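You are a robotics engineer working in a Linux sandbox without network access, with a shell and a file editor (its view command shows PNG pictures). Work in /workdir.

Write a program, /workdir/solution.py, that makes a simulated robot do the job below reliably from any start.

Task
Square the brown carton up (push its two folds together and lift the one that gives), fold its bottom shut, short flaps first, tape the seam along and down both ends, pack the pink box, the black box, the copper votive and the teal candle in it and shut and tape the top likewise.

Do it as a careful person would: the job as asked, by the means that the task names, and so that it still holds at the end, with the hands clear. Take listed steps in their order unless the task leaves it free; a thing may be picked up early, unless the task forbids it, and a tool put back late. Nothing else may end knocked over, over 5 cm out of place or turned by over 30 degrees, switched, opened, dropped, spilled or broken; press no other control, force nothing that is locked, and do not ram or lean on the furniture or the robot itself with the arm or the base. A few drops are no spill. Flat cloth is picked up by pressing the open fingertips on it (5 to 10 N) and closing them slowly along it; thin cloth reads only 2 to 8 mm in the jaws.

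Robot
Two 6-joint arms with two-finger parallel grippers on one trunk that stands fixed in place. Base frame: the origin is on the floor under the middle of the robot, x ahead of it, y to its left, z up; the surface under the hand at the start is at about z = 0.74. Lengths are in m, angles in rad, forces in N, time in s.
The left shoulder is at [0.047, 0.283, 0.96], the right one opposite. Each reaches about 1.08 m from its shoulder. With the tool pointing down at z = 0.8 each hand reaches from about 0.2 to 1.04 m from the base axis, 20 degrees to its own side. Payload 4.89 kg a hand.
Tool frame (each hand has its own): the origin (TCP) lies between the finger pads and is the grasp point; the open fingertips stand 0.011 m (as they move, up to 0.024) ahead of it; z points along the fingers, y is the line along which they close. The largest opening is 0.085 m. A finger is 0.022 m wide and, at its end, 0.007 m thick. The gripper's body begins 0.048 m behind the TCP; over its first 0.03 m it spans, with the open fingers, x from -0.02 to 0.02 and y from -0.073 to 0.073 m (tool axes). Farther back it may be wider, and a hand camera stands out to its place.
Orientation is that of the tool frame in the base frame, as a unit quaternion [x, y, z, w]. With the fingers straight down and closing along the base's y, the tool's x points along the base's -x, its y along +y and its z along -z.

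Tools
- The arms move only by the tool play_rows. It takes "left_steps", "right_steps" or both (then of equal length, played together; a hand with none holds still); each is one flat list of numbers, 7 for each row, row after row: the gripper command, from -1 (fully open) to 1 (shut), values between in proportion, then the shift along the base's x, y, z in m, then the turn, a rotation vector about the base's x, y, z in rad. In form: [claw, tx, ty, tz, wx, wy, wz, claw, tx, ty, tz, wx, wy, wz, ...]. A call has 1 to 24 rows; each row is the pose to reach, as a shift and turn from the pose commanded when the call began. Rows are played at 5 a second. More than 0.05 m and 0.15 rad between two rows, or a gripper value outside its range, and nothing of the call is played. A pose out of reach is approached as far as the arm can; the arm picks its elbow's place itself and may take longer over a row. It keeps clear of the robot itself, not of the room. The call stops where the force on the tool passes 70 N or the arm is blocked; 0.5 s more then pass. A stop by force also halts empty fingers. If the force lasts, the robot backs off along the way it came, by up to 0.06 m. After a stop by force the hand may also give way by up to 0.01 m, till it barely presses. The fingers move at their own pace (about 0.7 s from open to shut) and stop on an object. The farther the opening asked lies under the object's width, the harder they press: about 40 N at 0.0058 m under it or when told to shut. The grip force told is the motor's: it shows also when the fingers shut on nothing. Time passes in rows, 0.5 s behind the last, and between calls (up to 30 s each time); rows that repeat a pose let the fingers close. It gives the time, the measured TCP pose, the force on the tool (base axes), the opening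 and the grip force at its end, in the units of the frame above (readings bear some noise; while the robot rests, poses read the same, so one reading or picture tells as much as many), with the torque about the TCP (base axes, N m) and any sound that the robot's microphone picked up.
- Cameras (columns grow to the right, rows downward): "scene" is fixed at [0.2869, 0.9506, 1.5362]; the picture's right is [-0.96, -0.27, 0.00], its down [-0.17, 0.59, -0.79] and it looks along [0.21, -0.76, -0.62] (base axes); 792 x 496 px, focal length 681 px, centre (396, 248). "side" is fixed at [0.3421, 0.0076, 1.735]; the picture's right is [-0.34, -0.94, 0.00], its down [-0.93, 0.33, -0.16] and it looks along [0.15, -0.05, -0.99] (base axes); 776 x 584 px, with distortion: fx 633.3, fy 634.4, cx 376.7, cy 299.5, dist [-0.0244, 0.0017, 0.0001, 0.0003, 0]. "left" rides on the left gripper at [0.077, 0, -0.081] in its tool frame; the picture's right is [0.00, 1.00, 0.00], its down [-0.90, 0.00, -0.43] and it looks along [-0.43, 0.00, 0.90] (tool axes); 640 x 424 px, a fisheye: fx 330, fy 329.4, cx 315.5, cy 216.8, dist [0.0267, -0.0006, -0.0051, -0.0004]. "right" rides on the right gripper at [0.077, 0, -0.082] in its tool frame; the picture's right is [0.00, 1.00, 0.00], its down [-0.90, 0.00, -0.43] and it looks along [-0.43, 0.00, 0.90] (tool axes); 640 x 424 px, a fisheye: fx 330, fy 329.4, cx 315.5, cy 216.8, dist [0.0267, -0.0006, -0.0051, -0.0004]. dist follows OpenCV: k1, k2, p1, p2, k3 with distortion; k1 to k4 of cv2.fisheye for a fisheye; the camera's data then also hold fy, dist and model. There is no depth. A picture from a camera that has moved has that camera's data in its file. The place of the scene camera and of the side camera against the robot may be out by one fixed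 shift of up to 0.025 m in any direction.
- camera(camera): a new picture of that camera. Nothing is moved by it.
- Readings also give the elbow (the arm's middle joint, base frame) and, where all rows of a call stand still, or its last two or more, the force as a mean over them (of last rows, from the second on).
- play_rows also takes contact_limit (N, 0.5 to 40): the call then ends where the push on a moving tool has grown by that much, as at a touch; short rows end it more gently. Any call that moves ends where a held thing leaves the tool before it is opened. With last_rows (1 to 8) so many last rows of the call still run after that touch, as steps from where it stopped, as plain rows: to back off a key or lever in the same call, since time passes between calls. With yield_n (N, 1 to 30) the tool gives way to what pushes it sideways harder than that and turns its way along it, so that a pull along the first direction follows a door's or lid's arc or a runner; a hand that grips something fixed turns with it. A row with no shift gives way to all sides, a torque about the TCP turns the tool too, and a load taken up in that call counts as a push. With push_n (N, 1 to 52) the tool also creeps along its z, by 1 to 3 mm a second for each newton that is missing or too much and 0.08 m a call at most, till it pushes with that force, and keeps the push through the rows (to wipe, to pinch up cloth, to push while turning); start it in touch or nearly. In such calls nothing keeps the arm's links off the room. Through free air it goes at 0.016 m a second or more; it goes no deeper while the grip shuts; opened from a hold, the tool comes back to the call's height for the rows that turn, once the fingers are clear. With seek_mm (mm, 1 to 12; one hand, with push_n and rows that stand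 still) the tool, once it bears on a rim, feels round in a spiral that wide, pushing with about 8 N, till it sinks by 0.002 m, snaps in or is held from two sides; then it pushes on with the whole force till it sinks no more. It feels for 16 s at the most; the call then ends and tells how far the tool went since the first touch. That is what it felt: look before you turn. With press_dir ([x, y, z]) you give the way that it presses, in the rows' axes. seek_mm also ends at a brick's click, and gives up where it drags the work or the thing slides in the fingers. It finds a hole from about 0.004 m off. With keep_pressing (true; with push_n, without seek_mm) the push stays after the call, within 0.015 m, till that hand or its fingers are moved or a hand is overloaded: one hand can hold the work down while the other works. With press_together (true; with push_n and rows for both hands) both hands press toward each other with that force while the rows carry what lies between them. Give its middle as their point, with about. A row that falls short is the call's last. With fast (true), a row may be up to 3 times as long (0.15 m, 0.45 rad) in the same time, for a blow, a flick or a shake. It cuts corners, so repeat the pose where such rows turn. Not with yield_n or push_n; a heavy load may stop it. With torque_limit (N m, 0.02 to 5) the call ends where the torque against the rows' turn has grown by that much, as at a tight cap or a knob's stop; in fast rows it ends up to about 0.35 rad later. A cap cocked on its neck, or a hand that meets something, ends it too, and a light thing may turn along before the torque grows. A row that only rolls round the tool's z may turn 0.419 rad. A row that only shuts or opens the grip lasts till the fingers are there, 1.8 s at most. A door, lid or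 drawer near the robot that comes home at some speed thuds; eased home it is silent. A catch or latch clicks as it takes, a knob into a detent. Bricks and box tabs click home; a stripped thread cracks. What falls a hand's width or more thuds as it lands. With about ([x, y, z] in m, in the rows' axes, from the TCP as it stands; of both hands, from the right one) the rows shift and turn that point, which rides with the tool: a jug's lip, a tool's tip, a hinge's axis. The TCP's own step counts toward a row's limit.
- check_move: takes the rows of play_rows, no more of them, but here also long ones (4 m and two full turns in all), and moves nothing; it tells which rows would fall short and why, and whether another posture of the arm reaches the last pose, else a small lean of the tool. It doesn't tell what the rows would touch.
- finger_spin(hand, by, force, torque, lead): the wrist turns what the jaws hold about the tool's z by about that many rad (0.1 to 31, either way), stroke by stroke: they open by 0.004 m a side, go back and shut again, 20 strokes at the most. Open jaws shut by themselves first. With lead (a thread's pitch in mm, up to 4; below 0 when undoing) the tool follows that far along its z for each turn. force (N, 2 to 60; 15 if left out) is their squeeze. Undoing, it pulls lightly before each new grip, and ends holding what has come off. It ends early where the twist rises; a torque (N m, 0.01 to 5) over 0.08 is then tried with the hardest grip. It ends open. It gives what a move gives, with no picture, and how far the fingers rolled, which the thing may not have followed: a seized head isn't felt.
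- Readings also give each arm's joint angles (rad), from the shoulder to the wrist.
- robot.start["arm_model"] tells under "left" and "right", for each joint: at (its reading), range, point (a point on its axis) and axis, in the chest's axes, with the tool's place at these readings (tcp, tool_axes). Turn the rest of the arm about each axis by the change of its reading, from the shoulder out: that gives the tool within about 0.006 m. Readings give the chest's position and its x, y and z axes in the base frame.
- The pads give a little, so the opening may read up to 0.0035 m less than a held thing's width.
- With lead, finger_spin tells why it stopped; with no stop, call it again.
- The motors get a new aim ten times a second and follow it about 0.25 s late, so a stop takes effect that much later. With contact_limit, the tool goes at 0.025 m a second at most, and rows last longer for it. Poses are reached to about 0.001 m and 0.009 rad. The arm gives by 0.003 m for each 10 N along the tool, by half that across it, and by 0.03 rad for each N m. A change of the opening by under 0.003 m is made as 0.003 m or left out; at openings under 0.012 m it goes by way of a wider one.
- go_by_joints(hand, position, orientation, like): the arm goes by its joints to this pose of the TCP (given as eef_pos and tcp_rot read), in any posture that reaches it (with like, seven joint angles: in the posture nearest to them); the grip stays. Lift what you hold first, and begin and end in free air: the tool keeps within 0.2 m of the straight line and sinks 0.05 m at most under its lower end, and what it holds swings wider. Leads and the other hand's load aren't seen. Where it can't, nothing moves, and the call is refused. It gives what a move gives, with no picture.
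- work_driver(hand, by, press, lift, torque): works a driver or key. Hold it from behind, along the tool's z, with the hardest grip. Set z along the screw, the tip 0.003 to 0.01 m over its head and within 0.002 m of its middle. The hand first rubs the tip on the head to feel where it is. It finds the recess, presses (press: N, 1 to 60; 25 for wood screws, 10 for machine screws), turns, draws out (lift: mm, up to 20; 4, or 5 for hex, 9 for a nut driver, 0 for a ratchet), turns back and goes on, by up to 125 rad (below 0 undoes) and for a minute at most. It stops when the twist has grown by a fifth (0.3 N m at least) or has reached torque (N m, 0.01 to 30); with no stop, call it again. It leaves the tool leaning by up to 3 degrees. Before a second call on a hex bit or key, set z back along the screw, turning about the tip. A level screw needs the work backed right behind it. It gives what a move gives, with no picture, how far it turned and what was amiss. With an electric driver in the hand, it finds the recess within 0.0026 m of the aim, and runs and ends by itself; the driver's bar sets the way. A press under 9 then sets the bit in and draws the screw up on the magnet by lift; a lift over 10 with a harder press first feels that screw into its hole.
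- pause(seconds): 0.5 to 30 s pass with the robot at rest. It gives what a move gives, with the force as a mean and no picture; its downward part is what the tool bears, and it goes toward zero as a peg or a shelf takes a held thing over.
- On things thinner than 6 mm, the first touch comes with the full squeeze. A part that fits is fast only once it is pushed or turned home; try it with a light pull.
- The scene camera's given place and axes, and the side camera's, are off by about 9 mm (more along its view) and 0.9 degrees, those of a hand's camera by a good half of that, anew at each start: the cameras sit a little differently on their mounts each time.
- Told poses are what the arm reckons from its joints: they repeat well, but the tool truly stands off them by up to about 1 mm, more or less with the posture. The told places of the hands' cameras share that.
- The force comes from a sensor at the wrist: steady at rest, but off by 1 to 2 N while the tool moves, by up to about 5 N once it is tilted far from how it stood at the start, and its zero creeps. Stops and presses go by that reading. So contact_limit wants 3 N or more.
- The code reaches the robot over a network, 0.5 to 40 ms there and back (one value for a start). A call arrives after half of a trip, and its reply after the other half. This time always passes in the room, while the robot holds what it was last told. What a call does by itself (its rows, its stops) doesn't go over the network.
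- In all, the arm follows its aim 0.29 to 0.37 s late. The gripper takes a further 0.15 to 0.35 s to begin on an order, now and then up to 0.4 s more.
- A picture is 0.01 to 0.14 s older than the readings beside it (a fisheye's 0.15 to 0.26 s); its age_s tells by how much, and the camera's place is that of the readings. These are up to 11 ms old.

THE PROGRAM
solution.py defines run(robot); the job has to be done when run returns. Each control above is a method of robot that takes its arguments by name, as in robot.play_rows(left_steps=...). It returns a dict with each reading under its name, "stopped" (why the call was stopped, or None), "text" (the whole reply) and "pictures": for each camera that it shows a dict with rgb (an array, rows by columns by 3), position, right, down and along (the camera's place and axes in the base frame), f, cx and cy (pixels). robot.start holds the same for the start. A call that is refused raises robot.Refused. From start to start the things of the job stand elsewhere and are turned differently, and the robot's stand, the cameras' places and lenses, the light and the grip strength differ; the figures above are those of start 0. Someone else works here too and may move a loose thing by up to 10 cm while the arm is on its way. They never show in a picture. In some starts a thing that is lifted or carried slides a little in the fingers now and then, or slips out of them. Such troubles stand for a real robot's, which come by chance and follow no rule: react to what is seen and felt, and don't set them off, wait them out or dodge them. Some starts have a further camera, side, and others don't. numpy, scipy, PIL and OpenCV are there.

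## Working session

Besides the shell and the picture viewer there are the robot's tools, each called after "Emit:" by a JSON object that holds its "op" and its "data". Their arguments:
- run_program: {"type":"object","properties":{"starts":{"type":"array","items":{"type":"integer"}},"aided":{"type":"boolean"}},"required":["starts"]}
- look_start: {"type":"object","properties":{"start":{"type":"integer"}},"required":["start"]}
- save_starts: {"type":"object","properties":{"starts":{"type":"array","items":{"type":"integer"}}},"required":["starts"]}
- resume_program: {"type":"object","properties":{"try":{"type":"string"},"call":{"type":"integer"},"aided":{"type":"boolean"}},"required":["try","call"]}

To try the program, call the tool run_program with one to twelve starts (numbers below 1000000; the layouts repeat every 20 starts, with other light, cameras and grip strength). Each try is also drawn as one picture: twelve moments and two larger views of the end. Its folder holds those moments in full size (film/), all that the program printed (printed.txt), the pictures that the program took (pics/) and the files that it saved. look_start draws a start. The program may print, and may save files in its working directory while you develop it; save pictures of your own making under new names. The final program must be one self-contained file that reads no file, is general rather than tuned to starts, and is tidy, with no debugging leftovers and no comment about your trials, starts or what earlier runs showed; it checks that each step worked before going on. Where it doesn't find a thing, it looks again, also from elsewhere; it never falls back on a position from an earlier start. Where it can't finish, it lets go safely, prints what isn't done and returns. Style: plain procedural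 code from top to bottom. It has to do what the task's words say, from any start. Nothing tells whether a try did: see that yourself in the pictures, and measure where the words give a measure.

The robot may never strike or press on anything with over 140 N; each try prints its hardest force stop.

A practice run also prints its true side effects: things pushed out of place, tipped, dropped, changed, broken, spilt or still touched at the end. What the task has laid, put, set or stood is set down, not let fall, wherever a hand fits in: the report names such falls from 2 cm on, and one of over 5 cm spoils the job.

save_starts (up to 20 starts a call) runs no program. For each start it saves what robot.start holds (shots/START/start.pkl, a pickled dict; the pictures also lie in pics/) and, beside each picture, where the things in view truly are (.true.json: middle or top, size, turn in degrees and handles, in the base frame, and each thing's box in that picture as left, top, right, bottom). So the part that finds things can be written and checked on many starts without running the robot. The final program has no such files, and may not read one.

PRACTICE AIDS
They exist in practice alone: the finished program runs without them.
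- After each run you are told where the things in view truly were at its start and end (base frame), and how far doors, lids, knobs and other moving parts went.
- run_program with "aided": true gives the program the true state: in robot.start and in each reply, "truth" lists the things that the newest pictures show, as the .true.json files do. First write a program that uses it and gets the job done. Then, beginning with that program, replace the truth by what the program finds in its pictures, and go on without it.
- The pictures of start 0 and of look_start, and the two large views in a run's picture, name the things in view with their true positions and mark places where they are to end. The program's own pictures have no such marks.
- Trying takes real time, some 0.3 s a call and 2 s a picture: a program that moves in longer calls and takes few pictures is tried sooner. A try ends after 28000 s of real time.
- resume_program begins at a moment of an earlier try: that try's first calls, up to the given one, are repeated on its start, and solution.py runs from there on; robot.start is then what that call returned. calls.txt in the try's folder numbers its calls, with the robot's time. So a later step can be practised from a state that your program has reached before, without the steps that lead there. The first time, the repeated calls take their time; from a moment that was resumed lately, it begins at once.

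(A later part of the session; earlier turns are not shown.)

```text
truly, at the end (base frame, m): brown carton middle [0.457, 0.106, 0.792], turned 16.0 degrees; pink box middle [0.508, 0.067, 0.77], turned 107.0 degrees; brown carton inside top [0.48, 0.027, 0.748], turned 16.0 degrees; black box middle [0.458, -0.015, 0.764], turned 106.0 degrees; copper votive middle [0.534, -0.01, 0.778], turned 67.0 degrees; teal candle middle [0.431, 0.065, 0.78], turned -75.0 degrees; brown carton right top flap middle [0.547, 0.045, 0.839], turned to 89.9 degrees (shut 90.0, open 0.0); brown carton right wall middle [0.586, 0.058, 0.792], turned to 87.7 degrees (shut 90.0, open 0.0); brown carton back top flap middle [0.497, -0.011, 0.843], turned to 90.2 degrees (shut 90.0, open 0.0); brown carton front top flap middle [0.469, 0.066, 0.843], turned to 90.2 degrees (shut 90.0, open 0.0); brown carton back wall middle [0.509, -0.05, 0.792], turned to 92.3 degrees (shut 90.0, open 0.0); brown carton back bottom flap middle [0.497, -0.011, 0.742], turned to 90.0 degrees (shut 90.0, open 0.0); brown carton front bottom flap middle [0.469, 0.066, 0.742], turned to 90.0 degrees (shut 90.0, open 0.0); brown carton left top flap middle [0.419, 0.011, 0.839], turned to 89.9 degrees (shut 90.0, open 0.0); carton leaflet middle [0.812, 0.152, 0.873], turned -95.0 degrees; brown carton left bottom flap middle [0.419, 0.011, 0.745], turned to 89.7 degrees (shut 90.0, open 0.0)
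truly, parts that move: brown carton back top flap turns from 90 (shut) to 0 (open) degrees: 0 at the start, -38 to 90.3 on the way, 90.2 at the end; brown carton left top flap turns from 90 (shut) to 0 (open) degrees: 0 at the start, -45.2 to 90.6 on the way, 89.9 at the end; brown carton back wall turns from 90 (shut) to 0 (open) degrees: 178 at the start, 45 to 178 on the way, 92.3 at the end; brown carton left wall turns from 90 (shut) to 0 (open) degrees: 2 at the start, 2 to 135 on the way, 87.7 at the end; brown carton front top flap turns from 90 (shut) to 0 (open) degrees: 0 at the start, -48.1 to 90.3 on the way, 90.2 at the end; brown carton left bottom flap turns from 90 (shut) to 0 (open) degrees: 0 at the start, -0.4 to 92.3 on the way, 89.7 at the end; brown carton front bottom flap turns from 90 (shut) to 0 (open) degrees: 0 at the start, 0 to 90.3 on the way, 90 at the end; brown carton back bottom flap turns from 90 (shut) to 0 (open) degrees: 0 at the start, 0 to 90.3 on the way, 90 at the end
done 9 t=802

start 614: the program ran to its end; ended at 825 s after 371 calls; force stops 0; side effects: none; picture: runs/074_start614/film.png
truly, at the start (base frame, m): brown carton middle [0.675, 0.117, 0.742], turned -135.0 degrees; pink box middle [0.568, -0.214, 0.763], turned -57.0 degrees; brown carton inside top [0.644, 0.148, 0.823], turned -135.0 degrees; black box middle [0.488, -0.14, 0.757], turned 107.0 degrees; copper votive middle [0.32, -0.065, 0.771], turned 135.0 degrees; teal candle middle [0.359, 0.041, 0.773], turned 142.0 degrees; brown carton left bottom flap middle [0.631, 0.196, 0.748], turned to 0.0 degrees (shut 90.0, open 0.0); brown carton front bottom flap middle [0.611, 0.181, 0.742], turned to 0.0 degrees (shut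 90.0, open 0.0); brown carton back top flap middle [0.627, -0.061, 0.751], turned to 0.0 degrees (shut 90.0, open 0.0); brown carton back wall middle [0.562, 0.003, 0.751], turned to 178.0 degrees (shut 90.0, open 0.0); brown carton left wall middle [0.693, 0.134, 0.748], turned to 2.0 degrees (shut 90.0, open 0.0); brown carton back bottom flap middle [0.498, 0.068, 0.751], turned to 0.0 degrees (shut 90.0, open 0.0); red tape gun middle [0.829, 0.265, 0.769], turned -35.0 degrees; carton leaflet middle [0.858, -0.18, 0.873], turned -135.0 degrees; brown carton left top flap middle [0.755, 0.072, 0.748], turned to 0.0 degrees (shut 90.0, open 0.0); brown carton front top flap middle [0.74, 0.052, 0.742], turned to 0.0 degrees (shut 90.0, open 0.0)
truly, at the end (base frame, m): brown carton middle [0.513, 0.132, 0.792], turned 18.0 degrees; pink box middle [0.567, 0.095, 0.77], turned 109.0 degrees; brown carton inside top [0.538, 0.054, 0.748], turned 18.0 degrees; black box middle [0.518, 0.013, 0.764], turned 109.0 degrees; copper votive middle [0.593, 0.022, 0.778], turned 34.0 degrees; teal candle middle [0.491, 0.086, 0.78], turned -95.0 degrees; brown carton right top flap middle [0.605, 0.074, 0.839], turned to 89.9 degrees (shut 90.0, open 0.0); brown carton right wall middle [0.643, 0.089, 0.792], turned to 87.6 degrees (shut 90.0, open 0.0); brown carton back top flap middle [0.557, 0.017, 0.843], turned to 90.2 degrees (shut 90.0, open 0.0); brown carton front top flap middle [0.525, 0.093, 0.843], turned to 90.2 degrees (shut 90.0, open 0.0); brown carton back wall middle [0.57, -0.022, 0.792], turned to 92.4 degrees (shut 90.0, open 0.0); brown carton back bottom flap middle [0.557, 0.017, 0.742], turned to 90.0 degrees (shut 90.0, open 0.0); brown carton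 front bottom flap middle [0.525, 0.093, 0.742], turned to 90.0 degrees (shut 90.0, open 0.0); brown carton left top flap middle [0.478, 0.036, 0.839], turned to 89.9 degrees (shut 90.0, open 0.0); brown carton left bottom flap middle [0.478, 0.036, 0.745], turned to 89.7 degrees (shut 90.0, open 0.0); brown carton left wall middle [0.44, 0.021, 0.792], turned to 87.6 degrees (shut 90.0, open 0.0)
truly, parts that move: brown carton left bottom flap turns from 90 (shut) to 0 (open) degrees: 0 at the start, -0.5 to 93.2 on the way, 89.7 at the end; brown carton front bottom flap turns from 90 (shut) to 0 (open) degrees: 0 at the start, 0 to 90.3 on the way, 90 at the end; brown carton back top flap turns from 90 (shut) to 0 (open) degrees: 0 at the start, -44.6 to 90.3 on the way, 90.2 at the end; brown carton back wall turns from 90 (shut) to 0 (open) degrees: 178 at the start, 45 to 178 on the way, 92.4 at the end; brown carton left wall turns from 90 (shut) to 0 (open) degrees: 2 at the start, 2 to 135 on the way, 87.6 at the end; brown carton back bottom flap turns from 90 (shut) to 0 (open) degrees: 0 at the start, 0 to 90.3 on the way, 90 at the end; brown carton left top flap turns from 90 (shut) to 0 (open) degrees: 0 at the start, -41.2 to 90.7 on the way, 89.9 at the end; brown carton front top flap turns from 90 (shut) to 0 (open) degrees: 0 at the start, -45.3 to 90.3 on the way, 90.2 at the end
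done 9 t=825

start 615: the program ran to its end; ended at 795 s after 368 calls; force stops 0; side effects: none; picture: runs/074_start615/film.png
truly, at the start (base frame, m): brown carton middle [0.403, 0.229, 0.742], turned -91.0 degrees; pink box middle [0.578, -0.094, 0.763], turned -27.0 degrees; brown carton inside top [0.358, 0.23, 0.823], turned -91.0 degrees; black box middle [0.695, -0.196, 0.757], turned 104.0 degrees; copper votive middle [0.32, -0.105, 0.771], turned 125.0 degrees; teal candle middle [0.37, -0.247, 0.773], turned 125.0 degrees; red tape gun middle [0.52, 0.464, 0.769], turned 17.0 degrees; brown carton right top flap middle [0.487, 0.043, 0.745], turned to -0.0 degrees (shut 90.0, open 0.0); brown carton back top flap middle [0.492, 0.068, 0.751], turned to 0.0 degrees (shut 90.0, open 0.0); brown carton left top flap middle [0.49, 0.253, 0.748], turned to 0.0 degrees (shut 90.0, open 0.0); video lamp switch middle [0.7, -0.452, 1.033], slid to 0.008 (shut 0.0, open 0.008); carton leaflet middle [0.794, 0.087, 0.873], turned -80.0 degrees; brown carton front top flap middle [0.494, 0.228, 0.742], turned to 0.0 degrees (shut 90.0, open 0.0); brown carton right wall middle [0.4, 0.044, 0.745], turned to 2.0 degrees (shut 90.0, open 0.0); brown carton back wall middle [0.4, 0.069, 0.751], turned to 178.0 degrees (shut 90.0, open 0.0); brown carton left wall middle [0.403, 0.254, 0.748], turned to 2.0 degrees (shut 90.0, open 0.0)
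truly, at the end (base frame, m): brown carton middle [0.39, 0.087, 0.792], turned 11.0 degrees; pink box middle [0.44, 0.042, 0.77], turned 102.0 degrees; brown carton inside top [0.406, 0.007, 0.748], turned 11.0 degrees; black box middle [0.381, -0.03, 0.764], turned -78.0 degrees; copper votive middle [0.456, -0.031, 0.778], turned 32.0 degrees; teal candle middle [0.363, 0.047, 0.78], turned -134.0 degrees; brown carton right top flap middle [0.474, 0.019, 0.839], turned to 89.9 degrees (shut 90.0, open 0.0); brown carton right wall middle [0.514, 0.028, 0.792], turned to 87.7 degrees (shut 90.0, open 0.0); brown carton back top flap middle [0.42, -0.032, 0.843], turned to 90.2 degrees (shut 90.0, open 0.0); brown carton front top flap middle [0.398, 0.047, 0.843], turned to 90.2 degrees (shut 90.0, open 0.0); brown carton back wall middle [0.427, -0.072, 0.792], turned to 92.3 degrees (shut 90.0, open 0.0); brown carton back bottom flap middle [0.42, -0.032, 0.742], turned to 90.0 degrees (shut 90.0, open 0.0); brown carton front bottom flap middle [0.398, 0.047, 0.742], turned to 90.0 degrees (shut 90.0, open 0.0); brown carton left top flap middle [0.343, -0.004, 0.839], turned to 89.9 degrees (shut 90.0, open 0.0); brown carton left bottom flap middle [0.343, -0.004, 0.745], turned to 89.7 degrees (shut 90.0, open 0.0); carton leaflet middle [0.794, 0.087, 0.873], turned -80.0 degrees
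truly, parts that move: brown carton right top flap turns from 90 (shut) to 0 (open) degrees: -0 at the start, -48.1 to 90 on the way, 89.9 at the end; brown carton back top flap turns from 90 (shut) to 0 (open) degrees: 0 at the start, -45.5 to 90.3 on the way, 90.2 at the end; brown carton left top flap turns from 90 (shut) to 0 (open) degrees: 0 at the start, -43.7 to 90.8 on the way, 89.9 at the end; video lamp switch slides from 0 (shut) to 8 (open) mm: 8 at the start, 8 to 8 on the way, 8 at the end; brown carton front top flap turns from 90 (shut) to 0 (open) degrees: 0 at the start, -45.5 to 90.3 on the way, 90.2 at the end; brown carton right wall turns from 90 (shut) to 0 (open) degrees: 2 at the start, 2 to 135 on the way, 87.7 at the end; brown carton back wall turns from 90 (shut) to 0 (open) degrees: 178 at the start, 45 to 178 on the way, 92.3 at the end; brown carton left wall turns from 90 (shut) to 0 (open) degrees: 2 at the start, 2 to 135 on the way, 87.7 at the end
done 9 t=795

start 611: the program ran to its end; ended at 818 s after 367 calls; force stops 0; side effects: none; picture: runs/074_start611/film.png
truly, at the start (base frame, m): brown carton middle [0.36, 0.323, 0.742], turned -80.0 degrees; pink box middle [0.538, 0.002, 0.763], turned -83.0 degrees; brown carton inside top [0.316, 0.315, 0.823], turned -80.0 degrees; black box middle [0.457, -0.081, 0.757], turned -113.0 degrees; copper votive middle [0.708, -0.117, 0.771], turned 37.0 degrees; teal candle middle [0.337, -0.116, 0.773], turned -37.0 degrees; red tape gun middle [0.46, 0.55, 0.769], turned 12.0 degrees; brown carton left top flap middle [0.442, 0.362, 0.748], turned to 0.0 degrees (shut 90.0, open 0.0); brown carton right top flap middle [0.478, 0.155, 0.745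], turned to -0.0 degrees (shut 90.0, open 0.0); brown carton left wall middle [0.356, 0.347, 0.748], turned to 2.0 degrees (shut 90.0, open 0.0); brown carton back top flap middle [0.477, 0.181, 0.751], turned to 0.0 degrees (shut 90.0, open 0.0); brown carton front top flap middle [0.45, 0.338, 0.742], turned to 0.0 degrees (shut 90.0, open 0.0); brown carton right wall middle [0.392, 0.14, 0.745], turned to 2.0 degrees (shut 90.0, open 0.0); carton leaflet middle [0.79, 0.198, 0.873], turned -81.0 degrees; brown carton back wall middle [0.387, 0.165, 0.751], turned to 178.0 degrees (shut 90.0, open 0.0); brown carton left bottom flap middle [0.269, 0.332, 0.748], turned to 0.0 degrees (shut 90.0, open 0.0)
truly, at the end (base frame, m): brown carton middle [0.434, 0.107, 0.792], turned 11.0 degrees; pink box middle [0.483, 0.062, 0.77], turned -78.0 degrees; brown carton inside top [0.449, 0.027, 0.748], turned 11.0 degrees; black box middle [0.424, -0.008, 0.764], turned 101.0 degrees; copper votive middle [0.5, -0.009, 0.778], turned -55.0 degrees; teal candle middle [0.407, 0.066, 0.78], turned 50.0 degrees; brown carton right top flap middle [0.518, 0.038, 0.839], turned to 89.9 degrees (shut 90.0, open 0.0); brown carton right wall middle [0.558, 0.048, 0.792], turned to 87.6 degrees (shut 90.0, open 0.0); brown carton back top flap middle [0.463, -0.012, 0.843], turned to 90.2 degrees (shut 90.0, open 0.0); brown carton front top flap middle [0.442, 0.067, 0.843], turned to 90.2 degrees (shut 90.0, open 0.0); brown carton back wall middle [0.471, -0.052, 0.792], turned to 92.4 degrees (shut 90.0, open 0.0); brown carton back bottom flap middle [0.463, -0.012, 0.742], turned to 90.0 degrees (shut 90.0, open 0.0); brown carton front bottom flap middle [0.442,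 0.067, 0.742], turned to 90.0 degrees (shut 90.0, open 0.0); brown carton left top flap middle [0.387, 0.016, 0.839], turned to 89.9 degrees (shut 90.0, open 0.0); brown carton left bottom flap middle [0.387, 0.016, 0.745], turned to 89.7 degrees (shut 90.0, open 0.0); carton leaflet middle [0.79, 0.198, 0.873], turned -81.0 degrees
truly, parts that move: brown carton left top flap turns from 90 (shut) to 0 (open) degrees: 0 at the start, -49.2 to 90 on the way, 89.9 at the end; brown carton right top flap turns from 90 (shut) to 0 (open) degrees: -0 at the start, -42.1 to 90 on the way, 89.9 at the end; brown carton left wall turns from 90 (shut) to 0 (open) degrees: 2 at the start, 2 to 135 on the way, 87.6 at the end; brown carton back top flap turns from 90 (shut) to 0 (open) degrees: 0 at the start, -45.4 to 90.3 on the way, 90.2 at the end; brown carton front top flap turns from 90 (shut) to 0 (open) degrees: 0 at the start, -45.1 to 90.3 on the way, 90.2 at the end; brown carton right wall turns from 90 (shut) to 0 (open) degrees: 2 at the start, 2 to 90.4 on the way, 87.6 at the end; brown carton back wall turns from 90 (shut) to 0 (open) degrees: 178 at the start, 45 to 178 on the way, 92.4 at the end; brown carton left bottom flap turns from 90 (shut) to 0 (open) degrees: 0 at the start, 0 to 93 on the way, 89.7 at the end
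done 9 t=818
```

```bash
cd /workdir && rm -rf src_074 && cp -r src src_074 && ./ev 074 && python3 rect5.py 074_
```

```text
600 {4: 1, 9: 1} 579 s7 set down 0.003
601 {4: 1, 9: 1} 295 s4 LEFT; 308 s4 drag (0.581 0.261 0.820 | 30.4
602 {4: 1, 9: 1} 
605 {4: 1, 9: 1} 
606 {4: 1, 9: 1} 
607 {4: 1, 9: 1} 
608 {4: 1, 9: 1} 
611 {4: 1, 9: 1} 531 s7 LEFT
612 {4: 1, 9: 1} 612 s7 LEFT; 612 s7 THUD; 639 s7 LEFT
613 {4: 1, 9: 1} 
614 {4: 1, 9: 1} 466 s7 set down 0.005
615 {4: 1, 9: 1} 
```

View /workdir/v/a.png

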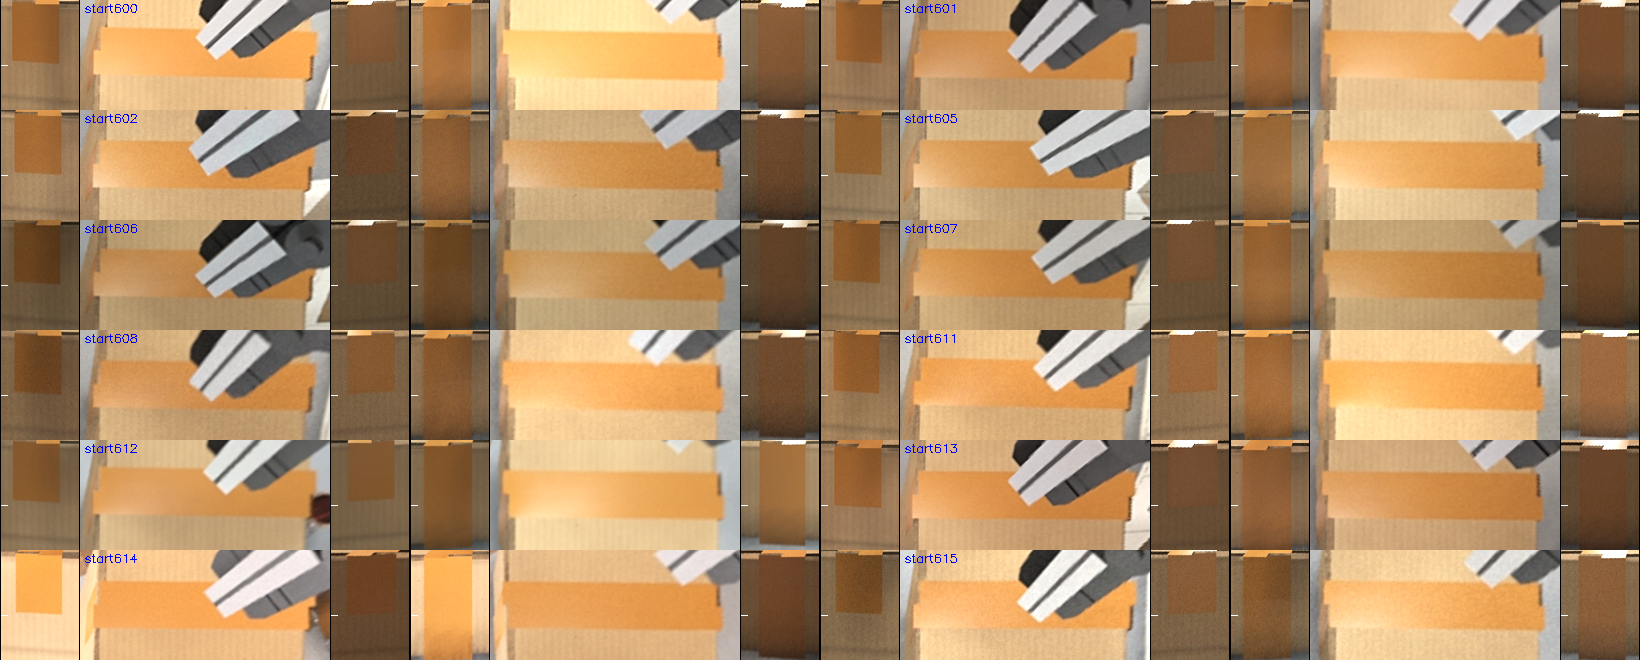

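```bash
cd /workdir && python3 fmt.py && ./mk final && python3 -m py_compile solution.py && wc solution.py && cat mk && ls src && grep -n "trace\|debug\|truth\|open(\|pickle\|save\|imwrite" solution.py | head -30
```

```text
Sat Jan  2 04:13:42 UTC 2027
 2093 12704 98952 solution.py
#!/usr/bin/env python3
"""mk LAST [RUNDIR FIRST] | mk final"""
import sys,pickle,glob,subprocess,base64,zlib,re
a=sys.argv[1:]
s=''.join(open(f).read() for f in sorted(glob.glob('/workdir/src/p[0-9]*.py')))
if a[0]=='final':
    s=re.sub(r'\n *trace\(.*','',s).rstrip()+'\n'
else:
    state,first=None,0
    if len(a)>1:
        d=glob.glob('/workdir/runs/%s*'%a[1])[0]; first=int(a[2]); Wd=pickle.load(open(d+'/state.pkl','rb'))[first]
        c=[l.split() for l in open(d+'/calls.txt')]; c=[x for x in c if float(x[1])<=Wd['reply']['time']+.051 and x[3]!='camera'][-1]
        print('resume',d.split('/')[-1],'call',c); state=base64.b64encode(zlib.compress(pickle.dumps(Wd)))
    s+='\nSTATE, FIRST, LAST, SPY = %r, %d, %d, [%s]\n'%(state,first,int(a[0])+1,__import__('os').environ.get('SPY',''))+open('/workdir/src/x_dev.py').read()+(open('/workdir/'+__import__('os').environ['EXP']).read() if 'EXP' in __import__('os').environ else '')
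open('/workdir/solution.py','w').write(s); compile(s,'solution.py','exec'); subprocess.run('date')
p0_base.py
p1_arm.py
p2_see.py
p3_fit.py
p4_moves.py
p5_find.py
p6_plan.py
p7_job.py
p9_run.py
x_dev.py
```

```bash
cd /workdir && sed -n 1,420p solution.py
```

```text
"""Set up a flat carton, tape its bottom, pack four goods in it and tape its top, with two arms."""
import itertools

import cv2
import numpy as np
from scipy.ndimage import uniform_filter
from scipy.optimize import least_squares
from scipy.spatial import ConvexHull
from scipy.spatial.transform import Rotation

X, Y, Z = np.eye(3)
HANDS = ('left', 'right')
SIDE = {'left': 1, 'right': -1}
WIDE = 0.085
TABLE = 0.74

# What the program knows: the last readings, what it has commanded, and where things are.
W = {}


class Stuck(Exception):
    """A step did not work and cannot be made good."""


# ---------------------------------------------------------------- poses

inv = np.linalg.inv
norm = np.linalg.norm


def vec(*values):
    return np.array(values[0] if len(values) == 1 else values, float)


def unit(v):
    return vec(v) / np.maximum(norm(v, axis=-1, keepdims=True), 1e-12)


def sin(degrees):
    return np.sin(np.radians(degrees))


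def cos(degrees):
    return np.cos(np.radians(degrees))


def pose(place, axes=np.eye(3)):
    T = np.eye(4)
    T[:3, :3], T[:3, 3] = axes, place
    return T


def shift(*way):
    return pose(vec(*way))


def up(height):
    return shift(0, 0, height)


def turn(axis, degrees, point=(0, 0, 0)):
    R = Rotation.from_rotvec(unit(axis) * np.radians(degrees)).as_matrix()
    return pose(vec(point) - R @ vec(point), R)


def flat_pose(x, y, yaw):
    """A frame on the table top."""
    return shift(x, y, TABLE) @ turn(Z, yaw)


def heading(T):
    return np.degrees(np.arctan2(T[1, 0], T[0, 0]))


def wrap(degrees, period=360):
    return (degrees + period / 2) % period - period / 2


def apply(T, points):
    return vec(points) @ T[:3, :3].T + T[:3, 3]


def tool(place, z, x):
    z = unit(z)
    x = unit(x - z * (x @ z))
    return pose(place, np.c_[x, np.cross(z, x), z])


def tip_ahead(opening):
    """How far the fingertips stand ahead of the TCP."""
    return np.sqrt(0.057 ** 2 - (opening / 2 - 0.005) ** 2) - 0.0325


def tip(place, z, x, opening=0.0):
    """The tool pose that has the middle between the fingertips at this place."""
    return tool(vec(place) - unit(z) * tip_ahead(opening), z, x)


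def lean(degrees, toward):
    """The way the fingers point when the hand leans over from the vertical."""
    return -Z * cos(degrees) - unit(toward) * sin(degrees)


def between(T0, T1):
    return T1[:3, 3] - T0[:3, 3], Rotation.from_matrix(T1[:3, :3] @ T0[:3, :3].T).as_rotvec()


def blend(T0, T1, share):
    way, spin = between(T0, T1)
    return pose(T0[:3, 3] + share * way, Rotation.from_rotvec(share * spin).as_matrix() @ T0[:3, :3])


# ---------------------------------------------------------------- talking to the robot

def note(reply, settle=()):
    """Keep the readings; for the hands in settle, further moves count from where they truly are."""
    if 'left_eef_pos' in reply:
        W['reply'] = {key: value for key, value in reply.items() if key != 'pictures'}
        for hand in HANDS:
            W['at'][hand] = pose(reply[hand + '_eef_pos'], Rotation.from_quat(reply[hand + '_tcp_rot']).as_matrix())
            if hand in settle:
                W['aim'][hand] = W['at'][hand]


def force(hand):
    return vec(W['reply'][hand + '_contact_force'])


def opening(hand):
    return W['reply'][hand + '_opening']


def grip_force(hand):
    return W['reply'][hand + '_finger_force']


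def gripping(hand):
    return grip_force(hand) > 2 and opening(hand) > 0.0008


def heard(sound):
    return ' '.join(W['heard']).count(sound)


def play(rows, **options):
    """Play one pose a row for each hand given. Returns why the robot stopped, or None."""
    total = len(next(iter(rows.values())))
    done = 0
    while done < total:
        count = int(np.ceil((total - done) / np.ceil((total - done) / 24)))
        steps = {}
        for hand, poses in rows.items():
            claw = float(np.clip(1 - 2 * W['grip'][hand] / WIDE, -1, 1))
            steps[hand + '_steps'] = [float(value) for T in poses[done:done + count]
                                      for value in (claw, *np.concatenate(between(W['aim'][hand], T)))]
        reply = W['robot'].play_rows(**steps, **options)
        done += count
        W['aim'].update({hand: poses[done - 1] for hand, poses in rows.items()})
        stop = reply['stopped'] or ('out of reach' if 'hand out of reach' in reply['text'] else None)
        note(reply, HANDS if reply['stopped'] else rows if stop else ())
        W['heard'] += [line for line in reply['text'].split('\n') if line.startswith('heard')]
        for hand in W['load']:
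            W['lost'] = W['at'][hand] if gripping(hand) or stop else W['lost']
        if stop and 'held thing left' in stop and all(gripping(hand) for hand in W['load'] if hand in stop.split(':')[0]):
            row = done - count + int(stop.split()[3]) - 1
            return move(**{hand: poses[row:] for hand, poses in rows.items()}, step=0.049, **options)
        if stop:
            return stop
    return None


def move(left=None, right=None, step=0.04, hold=0, **options):
    """Go straight from pose to pose, both hands in step. Returns why the robot stopped, or None."""
    paths = {hand: [path] if np.ndim(path) == 2 else list(path)
             for hand, path in zip(HANDS, (left, right)) if path is not None}
    length = max(map(len, paths.values()))
    paths = {hand: [W['aim'][hand]] + path + path[-1:] * (length - len(path)) for hand, path in paths.items()}
    rows = {hand: [] for hand in paths}
    for i in range(length):
        legs = [between(path[i], path[i + 1]) for path in paths.values()]
        count = int(max(max(norm(way) / step, norm(spin) / 0.145) for way, spin in legs) - 1e-6) + 1
        for hand, path in paths.items():
            rows[hand] += [blend(path[i], path[i + 1], (k + 1) / count) for k in range(count)]
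    return play({hand: poses + poses[-1:] * hold for hand, poses in rows.items()}, **options)


def must(stop, doing):
    if stop:
        raise Stuck('%s: %s' % (doing, stop))


def grip(hold=3, **openings):
    W['grip'].update(openings)
    return move(**{hand: W['aim'][hand] for hand in openings}, hold=hold)


# ---------------------------------------------------------------- the arms and the room they need

UPPER_ARM, FOREARM, WRIST_OFFSET, WRIST_LINK, HAND_LENGTH = 0.425, 0.392, 0.134, 0.1, 0.242


def skeleton(hand, q):
    """The tool poses, and balls round the arm's links, for joint angles q[..., 6]."""
    side, base = SIDE[hand], W['base'][hand]
    pan, shoulder, elbow, wrist, swivel, roll = np.moveaxis(q, -1, 0)[..., None]
    out = np.cos(pan) * X - side * np.sin(pan) * Y
    inward = -np.sin(pan) * X - side * np.cos(pan) * Y
    upper, fore, back = (np.sin(a) * out + np.cos(a) * Z for a in (shoulder, shoulder + elbow, shoulder + elbow - wrist))
    link = side * np.cross(back, inward)
    z = np.cos(swivel) * inward - np.sin(swivel) * back
    x = side * np.sin(roll) * np.cross(z, link) - np.cos(roll) * link
    p_elbow = base + UPPER_ARM * upper
    p_wrist = p_elbow + FOREARM * fore
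    p_link = p_wrist + WRIST_OFFSET * inward
    p_hand = p_link + WRIST_LINK * link
    T = np.zeros(q.shape[:-1] + (4, 4))
    T[..., :3, :], T[..., 3, 3] = np.stack([x, np.cross(z, x), z, p_hand + HAND_LENGTH * z], -1), 1
    balls = [base + 0.138 * inward + k * UPPER_ARM * upper for k in np.linspace(0, 1, 7)]
    balls += [p_elbow + 0.07 * inward, p_elbow + 0.01 * inward]
    balls += [p_elbow + 0.007 * inward + k * FOREARM * fore for k in np.linspace(1 / 7, 1, 7)]
    balls += [p_wrist - 0.02 * inward, p_wrist + 0.06 * inward, p_link - 0.02 * link, p_link + 0.04 * link]
    balls += [p_hand + k * z for k in (-0.02, 0.03, 0.08)]
    return T, np.stack(balls, -2)


ARM_RADII = vec([0.088, 0.08, 0.08, 0.085, 0.09, 0.095, 0.104, 0.062, 0.06] + [0.044] * 7 + [0.046] * 4 + [0.046, 0.043, 0.043])


def solve_joints(hand, T):
    """Joint angles for tool poses T[..., 4, 4], with the elbow up; nan where the arm is too short."""
    side = SIDE[hand]
    x, z = T[..., :3, 0], T[..., :3, 2]
    d = T[..., :3, 3] - HAND_LENGTH * z - W['base'][hand]
    with np.errstate(invalid='ignore'):
        radius = np.sqrt(d[..., 0] ** 2 + d[..., 1] ** 2 - WRIST_OFFSET ** 2)
        pan = -side * np.arctan2(d[..., 1], d[..., 0]) - np.arctan2(WRIST_OFFSET, radius)
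        out = np.cos(pan)[..., None] * X - side * np.sin(pan)[..., None] * Y
        inward = -np.sin(pan)[..., None] * X - side * np.cos(pan)[..., None] * Y
        swivel = np.arccos(np.sum(z * inward, -1))
        pitch = np.arctan2(-np.sum(z * out, -1), -z[..., 2])
        link = np.cos(pitch)[..., None] * out - np.sin(pitch)[..., None] * Z
        a, b = radius - WRIST_LINK * np.cos(pitch), d[..., 2] + WRIST_LINK * np.sin(pitch)
        elbow = np.arccos((a * a + b * b - UPPER_ARM ** 2 - FOREARM ** 2) / (2 * UPPER_ARM * FOREARM))
    shoulder = np.arctan2(a, b) - np.arctan2(FOREARM * np.sin(elbow), UPPER_ARM + FOREARM * np.cos(elbow))
    roll = np.arctan2(side * np.sum(x * np.cross(z, link), -1), -np.sum(x * link, -1))
    return np.stack([pan, shoulder, elbow, shoulder + elbow - pitch, swivel, roll], -1)


def hand_balls(gap):
    """Balls (x, y, z, radius) round the gripper and its camera, in the tool frame."""
    end, half = tip_ahead(gap), gap / 2
    finger = [(x, half + 0.0035, end - 0.004, 0.005) for x in (-0.007, 0.007)]
    finger += [(x, half + 0.007, end - 0.018, 0.009) for x in (-0.004, 0.004)]
    joint, knuckle = vec(0, half + 0.019, end - 0.059, 0.014), vec(0, 0.049 + min(gap / 7, 0.008), -0.07 - 0.28 * gap, 0.014)
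    finger += [(0, half + 0.007, end - 0.036, 0.013), (0, half / 2 + 0.012, -0.055, 0.02), joint, (joint + knuckle) / 2, knuckle]
    body = [(0, 0, -0.085, 0.034), (0, 0, -0.12, 0.04), (-0.032, 0, -0.105, 0.027), (0.075, 0, -0.097, 0.027),
            (0.045, 0, -0.108, 0.024)]
    return vec(body + finger + [(x, -y, z, r) for x, y, z, r in finger])


def block(T, size):
    """An obstacle, as the six planes of a box that stands on the origin of frame T."""
    normals = np.r_[T[:3, :3].T, -T[:3, :3].T]
    reach = vec(size[0] / 2, size[1] / 2, size[2], size[0] / 2, size[1] / 2, 0)
    return np.c_[normals, -normals @ T[:3, 3] - reach]


def ball_gap(balls, obstacles):
    """How far balls[..., n, 4] stay from the nearest obstacle."""
    gap = np.full(balls.shape[:-2], np.inf)
    for planes in obstacles:
        outside = (balls[..., :3] @ planes[:, :3].T + planes[:, 3]).max(-1)
        gap = np.minimum(gap, (outside - balls[..., 3]).min(-1))
    return gap


def pair_gap(a, b):
    squares = (np.sum(a[..., :3] ** 2, -1)[..., :, None] + np.sum(b[..., :3] ** 2, -1)[..., None, :]
               - 2 * a[..., :3] @ np.swapaxes(b[..., :3], -1, -2))
    return (np.sqrt(np.abs(squares)) - a[..., :, None, 3] - b[..., None, :, 3]).min((-1, -2))


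def carried(T, balls):
    """Balls that ride with the poses T[..., 4, 4]."""
    centres = balls[:, :3] @ np.swapaxes(T[..., :3, :3], -1, -2) + T[..., None, :3, 3]
    return np.concatenate([centres, np.broadcast_to(balls[:, 3:], centres.shape[:-1] + (1,))], -1)


def arm_balls(hand, q, gap, load=None):
    T, centres = skeleton(hand, q)
    arm = np.concatenate([centres, np.broadcast_to(ARM_RADII[:, None], centres.shape[:-1] + (1,))], -1)
    return np.concatenate([arm, carried(T, hand_balls(gap) if load is None else np.r_[hand_balls(gap), load])], -2)


def arm_room(hand, q, balls, obstacles):
    """The least room that an arm has to obstacles, to itself, to its joints' limits and to a wrist right over the shoulder."""
    low, high = W['limits'][hand]
    bend = q[..., 1] + q[..., 2]
    radius = UPPER_ARM * np.sin(q[..., 1]) + FOREARM * np.sin(bend) + WRIST_LINK * np.cos(bend - q[..., 3])
    slack = np.minimum(np.minimum(q - low, high - q).min(-1) * 0.3, radius - 0.1)
    own = np.minimum(pair_gap(balls[..., :5, :], balls[..., 18:, :]), pair_gap(balls[..., 9:17, :], balls[..., 23:, :]) + 0.015)
    table = (balls[..., 2] - balls[..., 3]).min(-1) - TABLE + 0.025
    return np.nan_to_num(np.min([slack, own, table, ball_gap(balls, obstacles)], 0), nan=-1)


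def room(q, obstacles, gaps, loads=None, only=None):
    """The least room that the arms (or only one of them) have at joint angles q[hand][..., 6]."""
    balls = {hand: arm_balls(hand, q[hand], gaps[hand], (loads or {}).get(hand)) for hand in q}
    least = [arm_room(hand, q[hand], balls[hand], obstacles) for hand in q if only in (None, hand)]
    if len(q) == 2:
        least.append(np.nan_to_num(pair_gap(balls['left'], balls['right']), nan=-1))
    return np.min(np.broadcast_arrays(*least), 0)


def obstacles(*but):
    return [planes for name, planes in W['blocks'].items() if name not in but]


def joint_route(start, goal, blocks, gaps, moving):
    """Corner points (12 angles each) of a short way between two postures that keeps clear of everything."""
    only = None if moving.all() else HANDS[int(moving[6])]

    def judge(corners):
        share = np.linspace(0, 1, 15)[:, None]
        q = (corners[:, :-1, None] * (1 - share) + corners[:, 1:, None] * share).reshape(len(corners), -1, 12)
        free = room({'left': q[..., :6], 'right': q[..., 6:]}, blocks, gaps, W['load'], only)
        near = np.minimum(free[:, :1] + 0.05 * np.abs(q - start).max(-1), free[:, -1:] + 0.05 * np.abs(q - goal).max(-1))
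        lack = np.maximum(np.minimum(0.03, near - 0.003) - free, 0).max(1)
        return norm(np.diff(corners, axis=1), axis=-1).sum(-1) + norm(corners - straight, axis=-1).sum(-1) / 4 + 150 * lack, lack

    best = straight = np.linspace(start, goal, 4)
    cost, lack = (value[0] for value in judge(best[None]))
    dice = np.random.default_rng(0)
    spread = moving * np.tile([0.3, 0.25, 0.25, 0.35, 0.35, 0.4], 2)
    for attempt in range(18 if lack > 0.002 else 0):
        if attempt > 4 and lack < 0.006:
            break
        corners = best + dice.uniform(0, 1, (60, 4, 1)) ** 2 * (straight - best) * (attempt % 2)
        if attempt % 4 == 0 and lack > 0.002:
            share = np.repeat(np.sort(dice.choice([0, 0.3, 0.7, 1], (60, 2, 2)), 1), 6, 2)
            corners[:, 1:3] = start + share * (goal - start)
            corners[:, 1:3, [1, 7]] -= moving[[1, 7]] * dice.uniform(0, 0.4, (60, 1, 2))
        corners[:, 1:3] += dice.normal(size=(60, 2, 12)) * spread * dice.uniform(0, 1, (60, 1, 1)) ** (2 + 2 * (attempt % 2))
        costs, lacks = judge(corners)
        if costs.min() < cost:
            best, cost, lack = corners[costs.argmin()], costs.min(), lacks[costs.argmin()]
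    if lack > 0.024:
        raise Stuck('no free way for the arms')
    return best


def travel(left=None, right=None, but=(), **openings):
    """Take the hands through free air to these poses, round whatever stands in the way."""
    goals = {hand: T for hand, T in zip(HANDS, (left, right)) if T is not None}
    gaps = {hand: max(opening(hand), openings.get(hand + '_gap', 0)) for hand in HANDS}
    W['grip'].update({key[:-4]: value for key, value in openings.items()})
    for _ in range(3):
        start = np.concatenate([solve_joints(hand, W['aim'][hand]) for hand in HANDS])
        goal = np.concatenate([solve_joints(hand, goals.get(hand, W['aim'][hand])) for hand in HANDS])
        if np.isnan(goal + start).any():
            raise Stuck('a pose is out of reach')
        moving = np.abs(goal - start).reshape(2, 6).max(1) > 0.01
        corners = joint_route(start, goal, obstacles(*but), gaps, np.repeat(moving, 6)) if moving.any() else [start, goal]
        fine = np.concatenate([np.linspace(a, b, 80) for a, b in zip(corners, corners[1:])])
        poses = {hand: skeleton(hand, fine[:, 6 * i:6 * i + 6])[0] for i, hand in enumerate(HANDS) if hand in goals}
        effort = [np.abs(np.diff(fine, axis=0)).max(1) / 0.16]
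        for T in poses.values():
            effort.append(norm(np.diff(T[:, :3, 3], axis=0), axis=1) / 0.042)
            effort.append(norm(np.diff(T[:, :3, :3], axis=0), axis=(1, 2)) / np.sqrt(2) / 0.125)
        spent = np.r_[0, np.cumsum(np.max(effort, 0))]
        picks = np.searchsorted(spent, np.linspace(0, spent[-1], int(spent[-1]) + 2)[1:-1])
        stop = move(**{hand: [*T[picks], goals[hand]] for hand, T in poses.items()}, step=0.049, hold=2)
        if not stop:
            note(W['reply'], goals)
            return
        if 'held thing left' in stop:
            break
    must(stop, 'on the way')


def start_up(robot):
    """Note how the robot is built and how it stands."""
    W.update(robot=robot, heard=[], lost=np.eye(4))
    W.update({key: {} for key in ('at', 'aim', 'grip', 'load', 'base', 'limits', 'mount', 'askew', 'things')})
    note(robot.start, HANDS)
    for hand in HANDS:
        model = robot.start['arm_model'][hand]
        W['grip'][hand] = opening(hand)
        W['base'][hand] = vec(robot.start['chest position']) + model['point'][0]
        W['mount'][hand] = inv(W['at'][hand]) @ camera_pose(robot.start['pictures'][hand])
        W['askew'][hand] = np.eye(4)
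        W['limits'][hand] = np.delete(model['range'], 2, 0).T
        W['limits'][hand][:, 4] = np.radians([12, 168])
        W['limits'][hand][0, 1:3] = np.radians([-55, 15])
        W['limits'][hand][1, 2] = np.radians(160.5)
    W['blocks'] = {'bench': block(up(0.7), (0.35, 1.3, 0.1)), 'mast': block(shift(-0.08, 0, 0.7), (0.01, 0.01, 1.2)),
                   'head': block(shift(-0.02, 0, 1.49), (0.16, 0.18, 0.17))}


# ---------------------------------------------------------------- the hand cameras

def camera_pose(picture):
    axes = np.c_[picture['right'], picture['down'], picture['along']]
    return pose(picture['position'], Rotation.from_matrix(axes).as_matrix())


def viewpoint(hand, eye, target, toward):
    """The tool pose from which the hand's camera looks at target, with its picture's foot toward that side."""
    along = unit(vec(target) - eye)
    down = unit(toward - along * (toward @ along))
    return pose(eye, np.c_[np.cross(down, along), down, along]) @ inv(W['mount'][hand])


def fisheye(view, angle):
    return angle * np.polyval([*view['dist'][::-1], 1], angle * angle)


def project(view, points):
    local = apply(inv(view['told'] @ W['askew'][view['hand']]), points)
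    radius = np.hypot(local[..., 0], local[..., 1]) + 1e-9
```

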